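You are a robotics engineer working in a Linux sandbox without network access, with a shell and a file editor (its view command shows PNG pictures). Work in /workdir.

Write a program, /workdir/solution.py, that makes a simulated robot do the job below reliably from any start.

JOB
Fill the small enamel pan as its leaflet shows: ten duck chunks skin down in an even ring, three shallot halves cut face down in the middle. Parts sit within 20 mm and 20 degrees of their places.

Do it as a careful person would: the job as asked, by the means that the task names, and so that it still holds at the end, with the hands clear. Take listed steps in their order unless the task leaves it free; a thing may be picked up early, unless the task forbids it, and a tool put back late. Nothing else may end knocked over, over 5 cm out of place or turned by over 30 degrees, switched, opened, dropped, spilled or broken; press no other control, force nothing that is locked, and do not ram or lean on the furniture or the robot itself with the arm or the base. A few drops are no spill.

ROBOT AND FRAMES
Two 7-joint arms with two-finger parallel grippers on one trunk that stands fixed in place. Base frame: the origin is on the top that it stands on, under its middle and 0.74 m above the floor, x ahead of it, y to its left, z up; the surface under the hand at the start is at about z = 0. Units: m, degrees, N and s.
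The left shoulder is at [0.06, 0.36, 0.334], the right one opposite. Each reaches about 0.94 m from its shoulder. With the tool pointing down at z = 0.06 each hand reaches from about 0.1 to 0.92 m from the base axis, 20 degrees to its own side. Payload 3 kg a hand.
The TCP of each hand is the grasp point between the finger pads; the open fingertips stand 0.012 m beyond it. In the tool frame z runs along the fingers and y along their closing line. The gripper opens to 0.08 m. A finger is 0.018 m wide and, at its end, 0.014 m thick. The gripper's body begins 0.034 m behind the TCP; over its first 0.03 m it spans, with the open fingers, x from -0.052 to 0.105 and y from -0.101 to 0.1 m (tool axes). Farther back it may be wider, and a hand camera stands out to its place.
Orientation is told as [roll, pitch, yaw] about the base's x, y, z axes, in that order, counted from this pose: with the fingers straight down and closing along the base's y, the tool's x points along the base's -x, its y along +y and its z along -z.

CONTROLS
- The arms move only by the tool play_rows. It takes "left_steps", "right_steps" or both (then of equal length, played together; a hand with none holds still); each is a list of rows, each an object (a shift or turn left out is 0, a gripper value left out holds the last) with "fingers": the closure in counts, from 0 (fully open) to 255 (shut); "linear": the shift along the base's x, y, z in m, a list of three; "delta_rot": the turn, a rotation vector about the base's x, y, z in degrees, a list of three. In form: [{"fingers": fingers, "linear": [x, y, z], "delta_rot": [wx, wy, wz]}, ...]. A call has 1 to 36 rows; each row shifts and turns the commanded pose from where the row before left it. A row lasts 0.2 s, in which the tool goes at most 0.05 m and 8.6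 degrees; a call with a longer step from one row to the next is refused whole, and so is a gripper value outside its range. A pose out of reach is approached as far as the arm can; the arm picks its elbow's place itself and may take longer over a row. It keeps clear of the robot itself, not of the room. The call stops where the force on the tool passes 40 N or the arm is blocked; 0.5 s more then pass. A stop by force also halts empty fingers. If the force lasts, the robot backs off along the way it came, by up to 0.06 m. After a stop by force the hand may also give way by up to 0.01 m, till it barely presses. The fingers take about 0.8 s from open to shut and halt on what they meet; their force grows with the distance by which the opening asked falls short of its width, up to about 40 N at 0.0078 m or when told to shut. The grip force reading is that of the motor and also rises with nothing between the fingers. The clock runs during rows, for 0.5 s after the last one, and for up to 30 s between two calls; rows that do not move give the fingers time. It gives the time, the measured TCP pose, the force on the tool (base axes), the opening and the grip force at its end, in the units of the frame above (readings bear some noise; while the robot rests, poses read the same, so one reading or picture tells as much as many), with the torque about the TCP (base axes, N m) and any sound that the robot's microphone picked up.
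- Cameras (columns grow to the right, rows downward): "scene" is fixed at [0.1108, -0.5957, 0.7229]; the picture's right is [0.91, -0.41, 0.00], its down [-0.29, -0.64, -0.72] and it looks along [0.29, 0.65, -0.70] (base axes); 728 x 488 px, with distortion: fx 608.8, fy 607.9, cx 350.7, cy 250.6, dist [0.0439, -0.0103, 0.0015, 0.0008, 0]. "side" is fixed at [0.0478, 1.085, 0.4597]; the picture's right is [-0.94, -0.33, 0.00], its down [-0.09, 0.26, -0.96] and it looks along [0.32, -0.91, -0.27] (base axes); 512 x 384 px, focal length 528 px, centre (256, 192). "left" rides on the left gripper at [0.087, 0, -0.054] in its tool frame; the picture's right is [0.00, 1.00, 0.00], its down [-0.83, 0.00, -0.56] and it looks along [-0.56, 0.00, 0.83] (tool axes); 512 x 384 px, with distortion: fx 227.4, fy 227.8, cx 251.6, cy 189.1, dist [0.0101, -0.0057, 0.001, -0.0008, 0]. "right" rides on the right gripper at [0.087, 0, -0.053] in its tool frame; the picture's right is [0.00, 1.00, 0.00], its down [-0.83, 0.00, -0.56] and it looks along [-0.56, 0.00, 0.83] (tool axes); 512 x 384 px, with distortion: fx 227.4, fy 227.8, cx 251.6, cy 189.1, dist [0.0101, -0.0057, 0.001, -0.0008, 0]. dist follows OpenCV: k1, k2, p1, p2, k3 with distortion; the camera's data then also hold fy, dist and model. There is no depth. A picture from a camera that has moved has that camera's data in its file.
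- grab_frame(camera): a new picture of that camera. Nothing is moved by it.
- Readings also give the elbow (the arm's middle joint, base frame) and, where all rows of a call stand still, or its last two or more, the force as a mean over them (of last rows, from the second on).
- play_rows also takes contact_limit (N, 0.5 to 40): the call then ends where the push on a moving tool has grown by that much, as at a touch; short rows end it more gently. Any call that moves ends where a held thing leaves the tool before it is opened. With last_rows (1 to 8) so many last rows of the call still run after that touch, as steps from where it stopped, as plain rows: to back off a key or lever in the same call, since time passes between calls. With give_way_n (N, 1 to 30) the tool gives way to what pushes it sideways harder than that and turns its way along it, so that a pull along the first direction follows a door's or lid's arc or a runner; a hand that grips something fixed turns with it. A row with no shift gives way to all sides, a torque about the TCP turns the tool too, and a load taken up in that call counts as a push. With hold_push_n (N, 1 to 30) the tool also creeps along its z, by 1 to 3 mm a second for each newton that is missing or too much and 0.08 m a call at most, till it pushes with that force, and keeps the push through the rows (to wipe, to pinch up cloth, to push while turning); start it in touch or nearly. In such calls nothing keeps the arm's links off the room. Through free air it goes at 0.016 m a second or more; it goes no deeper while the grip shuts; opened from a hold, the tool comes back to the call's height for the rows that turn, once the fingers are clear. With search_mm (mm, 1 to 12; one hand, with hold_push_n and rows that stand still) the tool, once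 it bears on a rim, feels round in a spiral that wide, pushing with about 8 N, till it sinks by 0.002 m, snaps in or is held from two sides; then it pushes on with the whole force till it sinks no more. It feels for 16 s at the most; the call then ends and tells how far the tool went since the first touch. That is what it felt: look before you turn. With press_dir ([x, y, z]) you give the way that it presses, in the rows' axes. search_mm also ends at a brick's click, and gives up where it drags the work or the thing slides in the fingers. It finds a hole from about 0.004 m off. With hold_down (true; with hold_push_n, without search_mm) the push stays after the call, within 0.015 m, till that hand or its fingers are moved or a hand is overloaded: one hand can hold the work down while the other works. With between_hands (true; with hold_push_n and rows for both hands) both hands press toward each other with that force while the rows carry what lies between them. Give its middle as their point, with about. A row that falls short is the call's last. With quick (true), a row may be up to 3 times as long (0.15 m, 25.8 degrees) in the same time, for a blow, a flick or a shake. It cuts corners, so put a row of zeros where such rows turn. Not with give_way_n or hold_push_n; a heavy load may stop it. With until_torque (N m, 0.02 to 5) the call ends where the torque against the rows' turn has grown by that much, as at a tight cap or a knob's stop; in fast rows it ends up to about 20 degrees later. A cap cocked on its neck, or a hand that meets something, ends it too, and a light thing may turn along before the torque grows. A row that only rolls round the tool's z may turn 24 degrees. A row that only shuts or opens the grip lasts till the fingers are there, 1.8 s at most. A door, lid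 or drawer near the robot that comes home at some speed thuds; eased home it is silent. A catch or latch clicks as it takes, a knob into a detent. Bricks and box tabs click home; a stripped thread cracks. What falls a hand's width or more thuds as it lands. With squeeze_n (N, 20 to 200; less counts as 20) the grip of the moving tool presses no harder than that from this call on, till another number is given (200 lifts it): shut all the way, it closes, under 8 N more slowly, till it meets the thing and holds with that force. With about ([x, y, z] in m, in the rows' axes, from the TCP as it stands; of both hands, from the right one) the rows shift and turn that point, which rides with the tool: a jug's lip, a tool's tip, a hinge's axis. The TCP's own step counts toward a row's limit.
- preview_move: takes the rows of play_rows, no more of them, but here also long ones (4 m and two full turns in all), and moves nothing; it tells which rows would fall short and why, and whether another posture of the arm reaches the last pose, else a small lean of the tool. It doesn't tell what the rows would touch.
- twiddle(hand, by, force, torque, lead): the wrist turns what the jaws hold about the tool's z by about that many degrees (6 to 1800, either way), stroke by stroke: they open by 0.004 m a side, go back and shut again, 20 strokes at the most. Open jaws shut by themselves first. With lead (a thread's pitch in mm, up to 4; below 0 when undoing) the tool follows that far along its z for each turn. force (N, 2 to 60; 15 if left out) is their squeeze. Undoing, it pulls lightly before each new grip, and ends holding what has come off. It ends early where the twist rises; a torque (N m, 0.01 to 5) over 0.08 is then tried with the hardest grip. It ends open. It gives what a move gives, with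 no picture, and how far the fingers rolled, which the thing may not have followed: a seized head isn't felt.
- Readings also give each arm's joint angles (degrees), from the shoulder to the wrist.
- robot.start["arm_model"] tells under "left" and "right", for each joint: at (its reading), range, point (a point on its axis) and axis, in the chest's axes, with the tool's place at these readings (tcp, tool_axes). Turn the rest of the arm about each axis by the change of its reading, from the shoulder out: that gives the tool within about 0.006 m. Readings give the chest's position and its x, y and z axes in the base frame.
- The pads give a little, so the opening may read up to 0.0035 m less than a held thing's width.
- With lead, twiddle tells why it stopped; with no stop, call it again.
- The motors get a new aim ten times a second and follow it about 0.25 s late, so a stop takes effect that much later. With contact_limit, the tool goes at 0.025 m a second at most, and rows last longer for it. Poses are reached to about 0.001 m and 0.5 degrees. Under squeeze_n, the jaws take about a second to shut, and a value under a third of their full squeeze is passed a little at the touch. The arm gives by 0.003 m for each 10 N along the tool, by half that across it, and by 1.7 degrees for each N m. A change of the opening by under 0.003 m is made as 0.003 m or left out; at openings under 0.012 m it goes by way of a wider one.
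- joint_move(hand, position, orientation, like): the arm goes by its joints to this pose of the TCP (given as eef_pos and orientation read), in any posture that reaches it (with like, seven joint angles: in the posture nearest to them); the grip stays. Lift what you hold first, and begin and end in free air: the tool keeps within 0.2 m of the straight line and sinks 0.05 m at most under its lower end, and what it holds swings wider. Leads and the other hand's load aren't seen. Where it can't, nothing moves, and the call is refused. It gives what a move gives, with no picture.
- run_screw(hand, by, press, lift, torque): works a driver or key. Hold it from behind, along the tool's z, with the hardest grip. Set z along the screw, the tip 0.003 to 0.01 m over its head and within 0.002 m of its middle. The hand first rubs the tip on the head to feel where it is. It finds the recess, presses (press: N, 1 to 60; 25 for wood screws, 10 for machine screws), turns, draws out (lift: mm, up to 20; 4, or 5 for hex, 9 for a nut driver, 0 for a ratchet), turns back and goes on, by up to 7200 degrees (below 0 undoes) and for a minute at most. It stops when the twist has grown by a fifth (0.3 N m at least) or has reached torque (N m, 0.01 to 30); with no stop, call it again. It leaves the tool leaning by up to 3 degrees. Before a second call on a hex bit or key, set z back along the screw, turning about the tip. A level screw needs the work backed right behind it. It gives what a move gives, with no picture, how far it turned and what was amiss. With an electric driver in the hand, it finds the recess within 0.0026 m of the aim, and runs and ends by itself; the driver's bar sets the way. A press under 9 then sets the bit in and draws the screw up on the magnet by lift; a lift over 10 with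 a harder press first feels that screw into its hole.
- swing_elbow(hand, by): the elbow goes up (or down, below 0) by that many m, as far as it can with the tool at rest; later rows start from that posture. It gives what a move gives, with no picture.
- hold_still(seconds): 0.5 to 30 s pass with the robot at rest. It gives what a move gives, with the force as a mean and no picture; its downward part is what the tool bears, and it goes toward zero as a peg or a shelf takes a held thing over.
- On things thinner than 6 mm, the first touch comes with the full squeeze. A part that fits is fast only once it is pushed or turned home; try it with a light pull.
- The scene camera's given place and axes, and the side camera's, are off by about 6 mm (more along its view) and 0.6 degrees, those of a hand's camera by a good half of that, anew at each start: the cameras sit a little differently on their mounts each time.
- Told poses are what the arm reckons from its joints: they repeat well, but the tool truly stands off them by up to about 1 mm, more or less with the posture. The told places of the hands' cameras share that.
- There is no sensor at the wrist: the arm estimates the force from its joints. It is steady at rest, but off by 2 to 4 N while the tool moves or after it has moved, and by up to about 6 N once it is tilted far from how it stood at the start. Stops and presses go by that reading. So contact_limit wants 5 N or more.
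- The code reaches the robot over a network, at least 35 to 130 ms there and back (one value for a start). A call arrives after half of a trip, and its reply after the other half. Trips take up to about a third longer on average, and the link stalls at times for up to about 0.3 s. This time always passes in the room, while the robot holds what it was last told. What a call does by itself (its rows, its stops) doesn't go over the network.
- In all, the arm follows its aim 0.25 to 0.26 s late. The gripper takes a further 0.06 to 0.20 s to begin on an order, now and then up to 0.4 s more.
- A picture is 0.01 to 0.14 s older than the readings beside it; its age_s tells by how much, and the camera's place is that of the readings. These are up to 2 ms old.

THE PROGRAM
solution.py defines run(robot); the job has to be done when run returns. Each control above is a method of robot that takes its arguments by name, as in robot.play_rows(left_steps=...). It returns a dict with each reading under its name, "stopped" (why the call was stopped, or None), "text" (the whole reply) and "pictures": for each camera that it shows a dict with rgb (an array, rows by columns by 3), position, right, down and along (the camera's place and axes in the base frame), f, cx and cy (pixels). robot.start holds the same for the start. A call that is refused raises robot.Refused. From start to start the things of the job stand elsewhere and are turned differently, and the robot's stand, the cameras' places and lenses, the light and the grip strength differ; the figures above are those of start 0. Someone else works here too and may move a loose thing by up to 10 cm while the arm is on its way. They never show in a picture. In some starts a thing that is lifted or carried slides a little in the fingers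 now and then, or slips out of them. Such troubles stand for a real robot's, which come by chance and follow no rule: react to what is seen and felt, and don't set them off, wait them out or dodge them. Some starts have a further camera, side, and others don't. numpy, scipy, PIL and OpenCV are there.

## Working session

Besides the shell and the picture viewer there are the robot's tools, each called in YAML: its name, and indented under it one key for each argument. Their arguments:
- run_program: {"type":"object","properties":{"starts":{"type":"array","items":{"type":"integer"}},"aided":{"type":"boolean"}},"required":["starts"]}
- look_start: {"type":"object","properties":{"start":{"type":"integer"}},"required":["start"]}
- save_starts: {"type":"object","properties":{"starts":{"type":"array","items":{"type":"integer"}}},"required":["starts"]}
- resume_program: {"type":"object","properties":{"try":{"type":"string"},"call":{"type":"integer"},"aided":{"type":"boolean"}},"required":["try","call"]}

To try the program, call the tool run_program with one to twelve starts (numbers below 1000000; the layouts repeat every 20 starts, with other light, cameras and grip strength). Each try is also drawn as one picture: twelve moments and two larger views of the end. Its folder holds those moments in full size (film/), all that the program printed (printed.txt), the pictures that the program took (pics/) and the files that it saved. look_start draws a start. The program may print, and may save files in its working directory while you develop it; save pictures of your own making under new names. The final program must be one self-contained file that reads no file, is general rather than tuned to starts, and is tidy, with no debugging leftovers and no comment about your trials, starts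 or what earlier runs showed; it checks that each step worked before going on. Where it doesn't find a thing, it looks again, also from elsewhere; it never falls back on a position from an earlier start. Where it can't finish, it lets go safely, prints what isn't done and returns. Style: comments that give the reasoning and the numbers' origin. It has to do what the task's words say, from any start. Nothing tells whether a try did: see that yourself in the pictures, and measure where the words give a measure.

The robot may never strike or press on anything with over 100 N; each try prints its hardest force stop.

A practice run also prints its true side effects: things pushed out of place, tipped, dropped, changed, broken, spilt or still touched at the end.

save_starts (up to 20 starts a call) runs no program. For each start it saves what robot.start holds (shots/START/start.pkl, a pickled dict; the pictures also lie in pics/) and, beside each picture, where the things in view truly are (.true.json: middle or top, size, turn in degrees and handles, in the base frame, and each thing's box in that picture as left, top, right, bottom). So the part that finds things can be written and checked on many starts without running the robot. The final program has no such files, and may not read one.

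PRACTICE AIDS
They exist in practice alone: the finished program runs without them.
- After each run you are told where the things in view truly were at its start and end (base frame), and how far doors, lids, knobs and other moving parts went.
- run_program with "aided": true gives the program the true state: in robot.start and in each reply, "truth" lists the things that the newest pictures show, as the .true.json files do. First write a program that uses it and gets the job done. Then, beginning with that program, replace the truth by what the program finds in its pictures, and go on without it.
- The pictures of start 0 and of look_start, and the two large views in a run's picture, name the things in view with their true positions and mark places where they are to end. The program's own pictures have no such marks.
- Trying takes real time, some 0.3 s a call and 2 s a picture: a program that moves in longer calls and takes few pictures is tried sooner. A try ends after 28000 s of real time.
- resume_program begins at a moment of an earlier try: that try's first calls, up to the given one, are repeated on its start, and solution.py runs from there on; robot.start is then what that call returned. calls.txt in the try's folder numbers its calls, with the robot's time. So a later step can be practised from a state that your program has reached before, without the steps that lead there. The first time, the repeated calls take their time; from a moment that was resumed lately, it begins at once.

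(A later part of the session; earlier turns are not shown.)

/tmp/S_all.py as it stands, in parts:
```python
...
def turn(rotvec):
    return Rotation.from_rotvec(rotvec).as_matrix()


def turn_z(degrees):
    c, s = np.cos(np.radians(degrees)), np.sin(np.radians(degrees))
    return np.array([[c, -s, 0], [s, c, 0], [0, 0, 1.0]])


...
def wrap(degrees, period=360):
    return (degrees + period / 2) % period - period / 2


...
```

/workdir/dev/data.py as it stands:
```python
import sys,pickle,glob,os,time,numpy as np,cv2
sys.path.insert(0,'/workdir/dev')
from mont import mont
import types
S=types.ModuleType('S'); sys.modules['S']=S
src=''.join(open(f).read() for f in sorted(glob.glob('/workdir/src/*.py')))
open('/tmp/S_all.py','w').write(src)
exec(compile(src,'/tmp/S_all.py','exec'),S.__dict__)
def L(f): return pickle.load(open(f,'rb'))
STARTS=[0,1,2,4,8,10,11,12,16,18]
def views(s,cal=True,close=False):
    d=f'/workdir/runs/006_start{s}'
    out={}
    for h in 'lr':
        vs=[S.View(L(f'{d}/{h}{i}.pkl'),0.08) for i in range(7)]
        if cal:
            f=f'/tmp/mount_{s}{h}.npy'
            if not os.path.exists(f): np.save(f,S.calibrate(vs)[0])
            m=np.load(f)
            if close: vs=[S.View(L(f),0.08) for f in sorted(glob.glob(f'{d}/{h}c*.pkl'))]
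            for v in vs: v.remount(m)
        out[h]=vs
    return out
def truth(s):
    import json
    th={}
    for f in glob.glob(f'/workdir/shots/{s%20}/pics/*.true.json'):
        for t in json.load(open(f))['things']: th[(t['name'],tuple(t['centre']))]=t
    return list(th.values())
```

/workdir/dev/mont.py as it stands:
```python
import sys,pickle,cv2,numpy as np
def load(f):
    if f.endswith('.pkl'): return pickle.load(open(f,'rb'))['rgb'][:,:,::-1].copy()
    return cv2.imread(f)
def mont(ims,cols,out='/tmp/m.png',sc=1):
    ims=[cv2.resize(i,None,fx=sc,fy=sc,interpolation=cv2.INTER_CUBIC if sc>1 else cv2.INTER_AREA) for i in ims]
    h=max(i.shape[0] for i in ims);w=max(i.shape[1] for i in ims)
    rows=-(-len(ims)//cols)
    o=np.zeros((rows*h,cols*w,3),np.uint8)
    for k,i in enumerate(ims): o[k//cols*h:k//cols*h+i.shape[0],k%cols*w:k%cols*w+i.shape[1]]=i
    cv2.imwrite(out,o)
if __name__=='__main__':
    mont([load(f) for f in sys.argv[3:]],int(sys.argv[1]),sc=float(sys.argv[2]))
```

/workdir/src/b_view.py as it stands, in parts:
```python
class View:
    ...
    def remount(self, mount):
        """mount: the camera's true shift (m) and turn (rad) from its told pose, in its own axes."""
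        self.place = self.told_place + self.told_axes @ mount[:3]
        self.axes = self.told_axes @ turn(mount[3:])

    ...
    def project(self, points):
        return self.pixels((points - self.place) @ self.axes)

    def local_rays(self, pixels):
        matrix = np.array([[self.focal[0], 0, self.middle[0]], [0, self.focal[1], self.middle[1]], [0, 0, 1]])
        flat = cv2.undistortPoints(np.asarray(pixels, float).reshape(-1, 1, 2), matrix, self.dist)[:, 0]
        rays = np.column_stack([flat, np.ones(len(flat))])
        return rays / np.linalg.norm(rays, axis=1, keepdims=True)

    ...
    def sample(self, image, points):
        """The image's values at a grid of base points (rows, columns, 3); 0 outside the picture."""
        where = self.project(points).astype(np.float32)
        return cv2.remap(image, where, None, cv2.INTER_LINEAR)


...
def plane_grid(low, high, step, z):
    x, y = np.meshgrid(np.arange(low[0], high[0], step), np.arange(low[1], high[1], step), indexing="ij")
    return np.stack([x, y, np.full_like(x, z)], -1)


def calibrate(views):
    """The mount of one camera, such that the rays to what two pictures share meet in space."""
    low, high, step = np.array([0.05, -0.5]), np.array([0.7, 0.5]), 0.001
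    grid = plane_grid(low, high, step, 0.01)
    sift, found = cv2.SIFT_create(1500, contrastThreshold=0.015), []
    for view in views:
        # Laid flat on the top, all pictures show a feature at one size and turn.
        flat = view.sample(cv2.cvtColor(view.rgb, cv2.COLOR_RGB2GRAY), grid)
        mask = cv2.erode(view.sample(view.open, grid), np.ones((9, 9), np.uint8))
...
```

View /tmp/m.png

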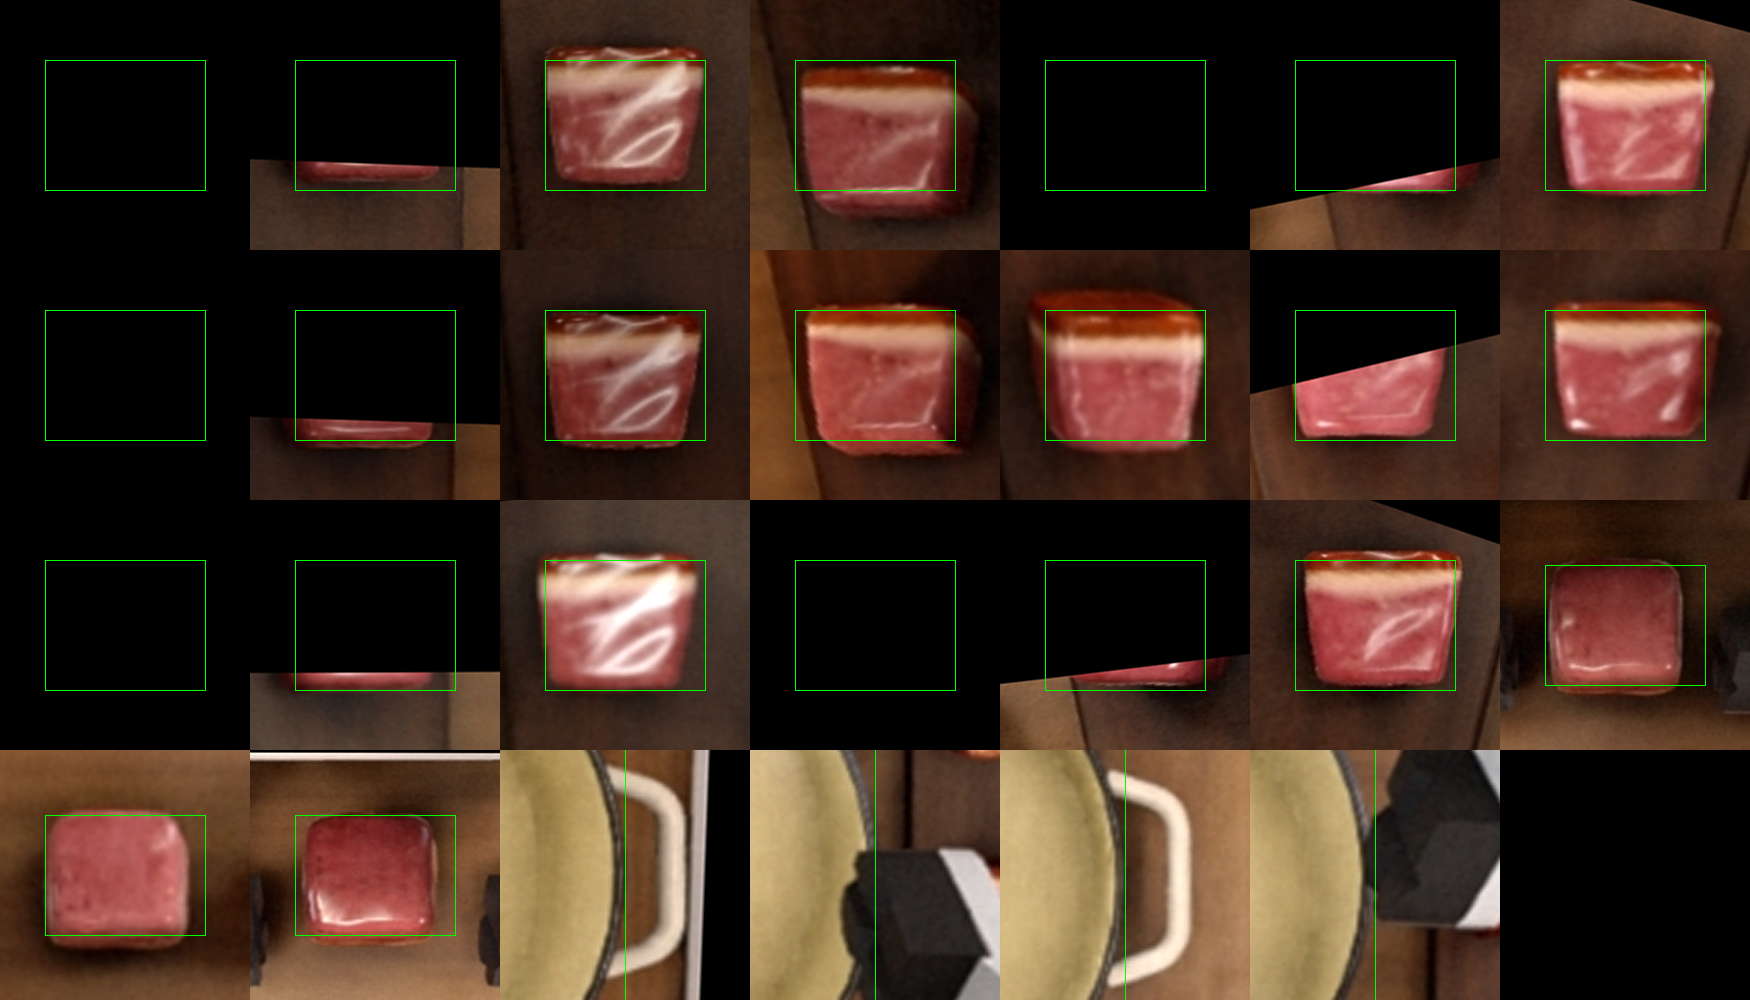

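```bash
cd /workdir; python3 - <<'E'
s=open('src/b_view.py').read()
s=s[:s.index('def calibrate(views):')]
open('src/b_view.py','w').write(s.rstrip()+'\n')
E
cat > src/c_pan.py <<'E'


# The pan: a black bead round the rim, and a white handle on either side.
RIM_RADIUS, RIM_Z, BEAD = 0.1165, 0.0425, 0.0022
HANDLE_Z = 0.038
HANDLE_LINE = np.array([(0.120, 0.038), (0.128, 0.034), (0.136, 0.029), (0.141, 0.018), (0.141, 0.006)])
HANDLE_LINE = np.vstack([HANDLE_LINE, HANDLE_LINE[::-1] * (1, -1)])
MOUNT_SPREAD = np.array([0.003] * 3 + [0.006] * 3)  # the hand cameras' stated error, m and rad
TOP_LOW, TOP_HIGH = np.array([0.0, -0.56]), np.array([0.76, 0.56])  # the part of the top that is watched


def spot_pan(views):
    """The pan's middle to a few mm: where a circle of the rim's size goes from bright to dark."""
    step = 0.002
    grid = plane_grid(TOP_LOW, TOP_HIGH, step, RIM_Z)
    span = np.arange(-62, 63) * step
    dx, dy = np.meshgrid(span, span, indexing="ij")
    radius = np.hypot(dx, dy) + 1e-9
    ring = np.exp(-0.5 * ((radius - RIM_RADIUS + BEAD) / 0.002) ** 2)
    votes = 0
    for view in views:
        level = np.log(view.sample(view.rgb[..., 1], grid) + np.float32(20))
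        seen = cv2.erode(view.sample(view.open, grid), np.ones((5, 5), np.uint8))
        slope = np.stack(np.gradient(level)) * seen
        slope /= np.maximum(np.hypot(*slope), 0.25)
        for part, outward in zip(slope, (dx, dy)):
            votes = votes - cv2.filter2D(part, -1, ring * outward / radius / ring.sum(), borderType=cv2.BORDER_CONSTANT)
    return grid[np.unravel_index(np.argmax(votes), votes.shape)][:2]


def rim_rays(view, middle):
    """Rays, in the camera's axes, to where the enamel meets the bead."""
    angles = np.radians(np.arange(0, 360, 3))
    outward = np.column_stack([np.cos(angles), np.sin(angles), 0 * angles])
    radii = RIM_RADIUS - BEAD + np.arange(-0.009, 0.009, 0.0003)
    points = np.append(middle, RIM_Z) + outward[:, None] * radii[:, None]
    level = ndimage.gaussian_filter1d(view.sample(view.rgb[..., 1].astype(np.float32), points), 2, axis=1)
    edge = np.argmin(np.gradient(level, axis=1)[:, 8:-8], axis=1) + 8
    rows = np.arange(len(angles))
    good = view.sample(view.open, points).all(axis=1) & (level[rows, edge + 6] < 0.7 * level[rows, edge - 6])
    return view.local_rays(view.project(points[rows, edge][good])) if good.any() else np.zeros((0, 3))


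def rim_misses(view, rays, middle):
    """By how much each ray misses grazing the bead on its inner side."""
    rays = rays @ view.axes.T
    hits = (view.place + rays * (RIM_Z - view.place[2]) / rays[:, 2:])[:, :2] - middle
    radius = np.linalg.norm(hits, axis=1)
    slant = np.sum(hits * rays[:, :2], axis=1) / radius / rays[:, 2]
    return (radius - RIM_RADIUS) / np.hypot(1, slant) + BEAD


def find_pan(views, last_yaw):
    """The pan's middle and the bearing of the handle nearer to last_yaw, or None if too little shows."""
    middle = spot_pan(views)
    for _ in range(2):
        rays = [rim_rays(view, middle) for view in views]
        if sum(map(len, rays)) < 40:
            return None
        fit = least_squares(lambda m: np.concatenate([rim_misses(v, r, m) for v, r in zip(views, rays)]),
                            middle, loss="cauchy", f_scale=0.0007)
        middle = fit.x
    if np.sum(np.abs(fit.fun) < 0.0015) < 36:  # 108 degrees of rim
        return None
    yaws = last_yaw + np.arange(-90, 90, 0.5)
    turns = np.array([turn_z(yaw)[:2, :2] for yaw in np.concatenate([yaws, yaws + 180])])
    side = np.gradient(HANDLE_LINE, axis=0) @ [[0, -1], [1, 0]]
    side *= 0.007 / np.linalg.norm(side, axis=1, keepdims=True)
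    ridge = 0
    for view in views:
        levels, seen = [], 1
        for line in (HANDLE_LINE, HANDLE_LINE + side, HANDLE_LINE - side):
            flat = middle + np.einsum("nij,kj->nki", turns, line)
            points = np.concatenate([flat, np.full(flat.shape[:2] + (1,), HANDLE_Z)], -1)
            levels.append(np.log(view.sample(view.rgb[..., 2], points) + 20.0))  # wood has little blue
            seen = seen * view.sample(view.open, points)
        ridge = ridge + np.mean(np.clip(levels[0] - np.maximum(levels[1], levels[2]), 0, 1) * seen, axis=1)
    ridge = ndimage.gaussian_filter1d(ridge.reshape(2, -1).sum(axis=0), 2, mode="wrap")
    return middle, (yaws[np.argmax(ridge)] if ridge.max() > 0.25 else None)


def calibrate(views):
    """One camera's mount: rays to what two pictures share must meet, and the rim must have its size."""
    low, high, step = np.array([0.05, -0.5]), np.array([0.7, 0.5]), 0.001
    grid = plane_grid(low, high, step, 0.01)
    sift, found = cv2.SIFT_create(1500, contrastThreshold=0.015), []
    for view in views:
        # Laid flat on the top, all pictures show a feature at one size and turn.
        flat = view.sample(cv2.cvtColor(view.rgb, cv2.COLOR_RGB2GRAY), grid)
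        mask = cv2.erode(view.sample(view.open, grid), np.ones((9, 9), np.uint8))
        keys, marks = sift.detectAndCompute(flat, mask)
        spots = np.array([key.pt[::-1] for key in keys]) * step + low
        pixels = view.project(np.column_stack([spots, np.full(len(spots), 0.01)]))
        found.append((spots, np.array([key.angle for key in keys]), marks, view.local_rays(pixels)))
    pairs = []
    for i, j in itertools.combinations(range(len(views)), 2):
        (spots_i, turns_i, marks_i, rays_i), (spots_j, turns_j, marks_j, rays_j) = found[i], found[j]
        alike = (np.linalg.norm(spots_i[:, None] - spots_j, axis=2) < 0.05) & (
            np.abs(wrap(turns_i[:, None] - turns_j)) < 25)
        kept = [(m[0].queryIdx, m[0].trainIdx)
                for m in cv2.BFMatcher().knnMatch(marks_i, marks_j, k=2, mask=alike.astype(np.uint8))
                if len(m) == 2 and m[0].distance < min(0.7 * m[1].distance, 250)]
        if kept:
            a, b = np.array(kept).T
            pairs.append((views[i], rays_i[a], views[j], rays_j[b]))

    def misses(x):
        """In units of their expected size: 0.7 mm, a pixel at the survey's distance."""
        for view in views:
            view.remount(x[:6] * MOUNT_SPREAD)
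        gaps = [rim_misses(view, rays, middle + x[6:] / 1000) for view, rays in zip(views, rims)]
        for one, rays_one, two, rays_two in pairs:
            across = np.cross(rays_one @ one.axes.T, rays_two @ two.axes.T)
            gaps.append(across @ (two.place - one.place) / np.linalg.norm(across, axis=1))
        return np.concatenate([x[:6], np.concatenate(gaps) / 0.0007])

    middle, x = spot_pan(views), np.zeros(8)
    for loss in ("soft_l1", "cauchy"):
        rims = [rim_rays(view, middle + x[6:] / 1000) for view in views]
        x = least_squares(misses, x, loss=loss).x
    return x[:6] * MOUNT_SPREAD, np.mean(np.abs(misses(x)) < 2)
E
rm /tmp/mount_*; cat > /tmp/a.py <<'E'
import sys; sys.path.insert(0,'dev')
from data import *
for s in STARTS:
    V=views(s,False); pan=[t for t in truth(s) if 'enamel' in t['name']][0]
    for h in 'lr':
        t=time.time();  m2,n2=S.calibrate([V[h][i] for i in (0,2,4,5,6)]); m,n=S.calibrate(V[h]); np.save(f'/tmp/mount_{s}{h}.npy',m)
        c,y=S.find_pan(V[h],0)
        print(s,h,n.round(2),(m[:3]*1000).round(1),np.degrees(m[3:]).round(2),'|',((m2-m)[:3]*1000).round(1),np.degrees((m2-m)[3:]).round(2),'pan',((c-pan['centre'][:2])*1000).round(1),y-pan['yaw']-90, [None if r is None else (round(1000*np.linalg.norm(r[0]-c),1).item(),r[1] and float(r[1]-y)) for r in [S.find_pan([v],0) for v in V[h]]])
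E
python3 /tmp/a.py
```

```text
0 l 0.73 [2.3 1.8 0.5] [-0.02  0.08  0.04] | [-0.2 -0.9 -0.3] [-0.14  0.05 -0.03] pan [-0.5  0.9] 0.0 [(0.8, 0.5), (0.4, 0.0), (0.4, 0.0), (0.4, 0.0), (1.9, 0.5), (0.6, 0.0), (0.2, 0.0)]
0 r 0.62 [ 1.1  1.4 -2.6] [-0.2  -0.22  0.16] | [-0.7  0.1 -0.1] [0.04 0.03 0.13] pan [-2.5  0.5] 0.0 [(0.9, 0.0), (0.6, 0.0), (1.2, -0.5), (0.8, 0.5), (0.4, -0.5), (0.3, 0.0), (0.2, 0.0)]
1 l 0.75 [-3.1  0.3  1.4] [-0.18  0.4  -0.31] | [-0.3 -0.5 -0.2] [-0.09  0.05  0.01] pan [-2.  -1.1] 0.5 [(0.6, 0.0), (0.5, 0.0), (0.5, 0.0), (0.4, np.float64(0.0)), (1.0, 0.5), (0.6, 0.0), (0.1, np.float64(0.0))]
1 r 0.71 [ 3.7 -0.5 -1.7] [-0.08  0.16 -0.12] | [-0.  -0.3  0. ] [-0.04 -0.01  0.01] pan [-0.3 -1.4] 0.5 [(0.6, np.float64(0.0)), (0.8, 0.0), (0.5, np.float64(0.0)), (1.3, 0.5), (1.0, np.float64(0.0)), (0.3, 0.0), (0.3, 0.0)]
2 l 0.78 [-0.1 -1.3  3.1] [-0.4   0.02 -0.47] | [-0.1 -0.4  0.1] [-0.05 -0.05  0.08] pan [-0.6 -0.2] 0.5 [(0.8, 0.0), (0.4, 0.0), (0.5, 0.5), (0.3, 0.0), None, None, (0.8, np.float64(0.0))]
2 r 0.72 [ 3.3  0.3 -2.5] [-0.16 -0.27  0.02] | [0.  0.5 0.2] [ 0.1  -0.02  0.  ] pan [-0.3 -0.4] 0.5 [(2.0, 0.0), (0.8, 0.0), (0.2, 0.0), (0.2, 0.0), (0.4, np.float64(0.0)), (0.5, np.float64(0.0)), (0.2, np.float64(0.0))]
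4 l 0.79 [1.9 1.  1.1] [-0.32  0.43  0.67] | [ 0.1 -0.4 -0.1] [-0.06  0.   -0.03] pan [ 0.2 -0.6] 0.0 [(0.7, 0.0), (0.5, 0.0), (0.6, 0.0), (0.6, -0.5), (0.5, 0.5), (0.2, 0.0), (0.0, -0.5)]
4 r 0.67 [ 3.   1.9 -0.8] [-0.29 -0.05 -0.19] | [-0.2 -1.  -0.2] [-0.14 -0.01  0.08] pan [ 0.5 -0.1] 0.0 [(0.4, -0.5), (0.4, 0.0), (0.5, 0.0), (0.9, 0.0), (1.5, -0.5), (0.6, 0.0), (0.3, 0.0)]
8 l 0.79 [-1.1 -0.7  1.4] [-0.12 -0.12 -0.19] | [-0.3 -0.4  0.2] [-0.06  0.01  0.07] pan [ 0.1 -2. ] -0.5 [(0.5, 0.0), (0.4, np.float64(0.0)), (0.4, 1.0), None, None, None, (0.5, np.float64(0.0))]
8 r 0.73 [-1.9  5.1  5.6] [ 0.17  0.   -0.3 ] | [ 0.  -0.7 -0.2] [-0.12  0.   -0.02] pan [ 1.3 -0.2] 0.0 [(1.0, 0.0), (0.7, -0.5), (0.2, 0.0), (0.6, 0.0), (0.5, -0.5), (0.1, -0.5), (0.1, 0.0)]
10 l 0.79 [ -0.3   1.4 -10. ] [-0.43 -0.05 -0.04] | [ 0.2  0.3 -0. ] [ 0.07 -0.02 -0.04] pan [-0.6 -0.3] -0.5 [(0.4, 0.5), (0.3, 0.0), (0.3, 0.5), (0.6, 0.0), None, None, (0.1, -0.5)]
10 r 0.73 [-0.3 -1.2  5. ] [-0.43 -0.11  0.24] | [ 0.  -0.6 -0.1] [-0.07  0.03 -0.07] pan [-1.1 -0.2] 0.0 [(2.0, 0.0), (0.4, -0.5), (0.4, 0.0), (0.7, 0.0), (0.5, -0.5), (0.2, 0.0), (0.1, 0.0)]
11 l 0.78 [ 1.2 -0.2 -5.3] [ 0.01  0.46 -0.21] | [-0.4 -1.2 -0.6] [-0.2   0.05  0.1 ] pan [0.4 0.2] 0.0 [(0.9, np.float64(0.0)), (0.4, np.float64(0.0)), (1.8, np.float64(0.0)), (0.7, np.float64(0.0)), (0.9, 0.5), (0.6, np.float64(0.0)), (0.2, np.float64(0.0))]
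11 r 0.64 [-4.3  0.8  5.5] [-0.07  0.06 -0.16] | [ 0.3 -1.  -0.5] [-0.17 -0.05 -0.01] pan [-0.3  0.4] 0.0 [(0.5, np.float64(0.0)), (0.6, np.float64(0.0)), (0.3, np.float64(0.0)), (0.8, 0.5), None, (0.7, np.float64(0.0)), (0.1, 0.5)]
12 l 0.77 [-1.6  3.6  1. ] [-0.25 -0.18 -0.15] | [-0.1 -0.7 -0.4] [-0.12  0.04 -0.02] pan [-0.5 -0.4] 0.0 [(0.8, 0.0), (0.5, 0.0), (0.4, 0.5), (0.4, -0.5), (2.3, 1.5), (0.9, 0.0), (0.0, 0.0)]
12 r 0.57 [ 2.2 -0.5  7.3] [ 0.21  0.07 -0.41] | [-1.1  0.   0.1] [0.05 0.12 0.1 ] pan [ 1.1 -0.6] 0.0 [(0.8, -0.5), (0.4, -0.5), (0.7, 0.0), None, None, None, (0.1, 0.0)]
16 l 0.7 [-2.6 -0.6 -3.1] [ 0.06 -0.16 -0.27] | [-0.4 -0.5  0. ] [-0.08 -0.02  0.16] pan [-0.7 -0.5] 0.0 [(0.6, np.float64(0.0)), (0.2, -0.5), (0.4, 0.5), None, None, None, (0.6, -0.5)]
16 r 0.8 [-6.  -1.7 -3.2] [0.08 0.22 0.02] | [-0.3 -0.5 -0.3] [-0.08  0.    0.07] pan [-0.8 -1. ] 0.0 [(2.2, 1.0), (0.9, -0.5), (0.5, 0.5), (0.7, np.float64(0.0)), (0.5, np.float64(0.0)), (0.6, np.float64(0.0)), (0.4, np.float64(0.0))]
18 l 0.66 [ 3.3 -0.7  8.6] [-0.1  -0.16 -0.36] | [0.  0.2 0. ] [ 0.08  0.03 -0.06] pan [-1.7  0.7] 0.5 [(0.7, np.float64(0.0)), (0.3, 0.0), (0.9, 0.0), (0.6, 0.0), None, (0.5, 0.0), (0.2, 0.0)]
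18 r 0.65 [ 0.3  3.2 -1.5] [-0.2  -0.04  0.11] | [-0.5 -0.8 -0.1] [-0.09  0.03  0.12] pan [-0.6 -0.3] 0.5 [(0.7, 0.5), (0.4, 0.0), (1.5, 0.0), (1.3, np.float64(0.0)), None, (1.5, -1.0), (0.1, np.float64(0.0))]
```

```bash
cd /workdir; cat > /tmp/a.py <<'E'
import sys; sys.path.insert(0,'dev')
from data import *
rng=np.random.default_rng(0)
D={}
def add(k,s,h,v,X):
    px=v.project(X).round().astype(int)
    ok=(px[:,0]>0)&(px[:,0]<511)&(px[:,1]>0)&(px[:,1]<383)
    px=px[ok]; px=px[v.open[px[:,1],px[:,0]]>0]
    D.setdefault(k,{}).setdefault((s,h),[]).append(cv2.GaussianBlur(v.rgb,(0,0),0.7)[px[:,1],px[:,0]].astype(float))
for s in STARTS:
    V=views(s,True,True); W=views(s); T=truth(s)
    for h in 'lr':
      for v in V[h]+W[h]:
        for t in T:
            c=np.array(t['centre']); 
            if np.linalg.norm(v.place-c)>0.33: continue
            close=np.linalg.norm(v.place-c)<0.23
            if 'chunk' in t['name']:
                R=S.turn_z(t['yaw']); u=rng.uniform(-1,1,(40,1)); w=rng.uniform(0,1,(40,1))
                add('meat',s,h,v,c+R[:,0]*u*0.010+R[:,1]*(0.002-0.012*w)+[0,0,0.012])
                if close:
                    add('fat',s,h,v,c+R[:,0]*u*0.012+R[:,1]*0.0072+[0,0,0.012])
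                    if (v.place-c)@R[:,1]>0.04: add('skin',s,h,v,c+R[:,0]*u*0.011+R[:,1]*0.013+[0,0,0.010]*(2*w-1))
                    if (v.place-c)@R[:,1]<-0.04: add('meatside',s,h,v,c+R[:,0]*u*0.009-R[:,1]*0.013+[0,0,0.010]*(2*w-1))
            if 'shallot' in t['name']:
                add('shallot',s,h,v,c+rng.uniform(-1,1,(60,3))*0.006)
            if 'enamel' in t['name']:
                add('pan',s,h,v,c+rng.uniform(-1,1,(100,3))*[0.07,0.07,0]+[0,0,0.02])
                add('table',s,h,v,c+rng.uniform(-1,1,(100,3))*[0.03,0.15,0]+[-0.2,0,-0.022])
        ch=[np.array(t['centre']) for t in T if 'chunk' in t['name']]
        for a in ch:
            for b in ch:
                if 0.07<b[0]-a[0]<0.08 and abs(a[1]-b[1])<0.02 and abs(v.place[0]-a[0]-0.037)<0.06: add('board',s,h,v,(a+b)/2+rng.uniform(-1,1,(40,3))*[0.01,0.015,0]-[0,0,0.012])
pickle.dump(D,open('/tmp/cols.pkl','wb'))
cols=dict(meat=(0,0,255),meatside=(0,0,140),fat=(255,255,255),skin=(0,120,255),shallot=(255,0,255),pan=(0,255,255),table=(0,200,0),board=(255,160,0))
ims=[]
for wb in (0,1):
    im=np.zeros((800,900,3),np.uint8)
    for k in D:
        A=[]
        for sh,l in D[k].items():
            X=np.vstack(l)
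            if wb:
                ref=np.median(np.vstack(D['pan'][sh]),0); g=np.array([1,0.87,0.5])/(ref/ref[0]); X=X*g
            A.append(X)
        A=np.vstack(A); A=A[rng.permutation(len(A))[:3000]]
        t=A.sum(1)+10; a=(A[:,0]-A[:,1])/t; b=(A[:,1]-A[:,2])/t
        print(wb,k,len(A),np.median(A,0).round(),np.percentile(a,[5,50,95]).round(3),np.percentile(b,[5,50,95]).round(3),np.percentile(np.degrees(np.arctan2(b,a)),[2,10,50,90,98]).round())
        for x,y in zip(a,b): cv2.circle(im,(int(50+x*1100),int(500-y*1400)),1,cols[k],-1)
    cv2.line(im,(0,500),(900,500),(90,90,90)); ims.append(im)
for sh,l in D['pan'].items():
    r=np.median(np.vstack(l),0); q=np.median(np.vstack(D['table'][sh]),0); m=np.median(np.vstack(D['meat'][sh]),0); print(sh,(r/r[0]).round(2)[1:],r[0],(q/q[0]).round(2)[1:],q[0],(m/m[0]).round(2)[1:],m[0])
mont(ims,2)
E
python3 /tmp/a.py
```

```text
0 pan 3000 [210. 186. 135.] [0.004 0.045 0.064] [0.033 0.096 0.129] [51. 59. 66. 75. 90.]
0 table 3000 [143. 101.  64.] [0.092 0.138 0.184] [0.087 0.114 0.143] [33. 36. 40. 44. 47.]
0 meat 3000 [175.  87.  84.] [0.092 0.243 0.336] [-0.012  0.008  0.03 ] [-4. -2.  2.  8. 15.]
0 fat 3000 [206. 153. 128.] [0.068 0.107 0.167] [0.024 0.049 0.08 ] [ 6. 14. 26. 33. 40.]
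0 meatside 1537 [37.  7.  5.] [0.253 0.459 0.594] [-0.015  0.025  0.068] [-3.  0.  3.  9. 14.]
0 skin 2409 [27.  3.  1.] [0.278 0.541 0.71 ] [0.    0.057 0.134] [ 0.  2.  6. 14. 19.]
0 shallot 3000 [171.  97. 117.] [0.123 0.186 0.26 ] [-0.074 -0.048 -0.02 ] [-21. -18. -14.  -9.  -6.]
0 board 3000 [72. 46. 33.] [0.101 0.158 0.259] [0.039 0.076 0.111] [14. 18. 25. 31. 34.]
1 pan 3000 [209. 181. 104.] [0.02  0.054 0.07 ] [0.103 0.153 0.174] [65. 68. 70. 75. 86.]
1 table 3000 [143.  99.  51.] [0.116 0.151 0.195] [0.137 0.159 0.178] [40. 42. 46. 51. 54.]
1 meat 3000 [173.  86.  66.] [0.108 0.258 0.363] [0.035 0.058 0.08 ] [ 5.  7. 13. 27. 47.]
1 fat 3000 [207. 151. 101.] [0.087 0.121 0.184] [0.081 0.104 0.132] [21. 32. 42. 48. 57.]
1 meatside 1537 [37.  7.  4.] [0.27  0.473 0.603] [0.01  0.044 0.089] [ 1.  2.  6. 12. 19.]
1 skin 2409 [27.  3.  1.] [0.286 0.549 0.712] [0.008 0.062 0.144] [ 0.  2.  6. 16. 23.]
1 shallot 3000 [170.  95.  90.] [0.142 0.202 0.285] [-0.021  0.011  0.043] [-7. -3.  3. 13. 20.]
1 board 3000 [71. 45. 26.] [0.125 0.173 0.271] [0.094 0.119 0.143] [23. 27. 35. 41. 43.]
(0, 'l') [0.88 0.63] 220.0 [0.7  0.44] 155.0 [0.5 0.5] 200.0
(0, 'r') [0.89 0.64] 210.0 [0.69 0.45] 147.0 [0.52 0.5 ] 163.0
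(1, 'l') [0.84 0.59] 192.0 [0.69 0.43] 143.0 [0.5 0.5] 194.0
(1, 'r') [0.86 0.58] 166.0 [0.69 0.45] 129.0 [0.47 0.43] 143.0
(2, 'l') [0.89 0.65] 204.0 [0.7  0.42] 146.0 [0.52 0.52] 186.0
(2, 'r') [0.92 0.68] 219.0 [0.72 0.46] 144.0 [0.52 0.51] 156.0
(4, 'l') [0.89 0.61] 233.0 [0.68 0.4 ] 155.0 [0.49 0.45] 189.0
(4, 'r') [0.89 0.61] 227.0 [0.7  0.45] 164.0 [0.56 0.51] 197.0
(8, 'l') [0.87 0.63] 245.0 [0.69 0.44] 166.5 [0.49 0.46] 196.5
(8, 'r') [0.88 0.63] 216.0 [0.7  0.45] 147.0 [0.46 0.42] 159.0
(10, 'l') [0.92 0.65] 165.0 [0.77 0.55] 154.0 [0.51 0.51] 156.0
(10, 'r') [0.93 0.69] 188.0 [0.74 0.51] 141.0 [0.44 0.43] 115.0
(11, 'l') [0.87 0.61] 216.5 [0.67 0.41] 136.0 [0.49 0.49] 180.0
(11, 'r') [0.92 0.67] 203.0 [0.7  0.46] 136.0 [0.54 0.52] 165.0
(12, 'l') [0.88 0.6 ] 165.0 [0.64 0.37] 107.0 [0.43 0.42] 125.0
(12, 'r') [0.86 0.57] 178.0 [0.65 0.4 ] 124.0 [0.5  0.47] 152.0
(16, 'l') [0.9  0.69] 239.0 [0.7  0.47] 153.0 [0.51 0.52] 196.0
(16, 'r') [0.86 0.66] 229.0 [0.68 0.46] 143.0 [0.52 0.52] 173.0
(18, 'l') [0.95 0.7 ] 254.0 [0.72 0.5 ] 168.5 [0.45 0.45] 182.0
(18, 'r') [0.93 0.68] 227.0 [0.71 0.48] 146.5 [0.57 0.56] 185.0
```

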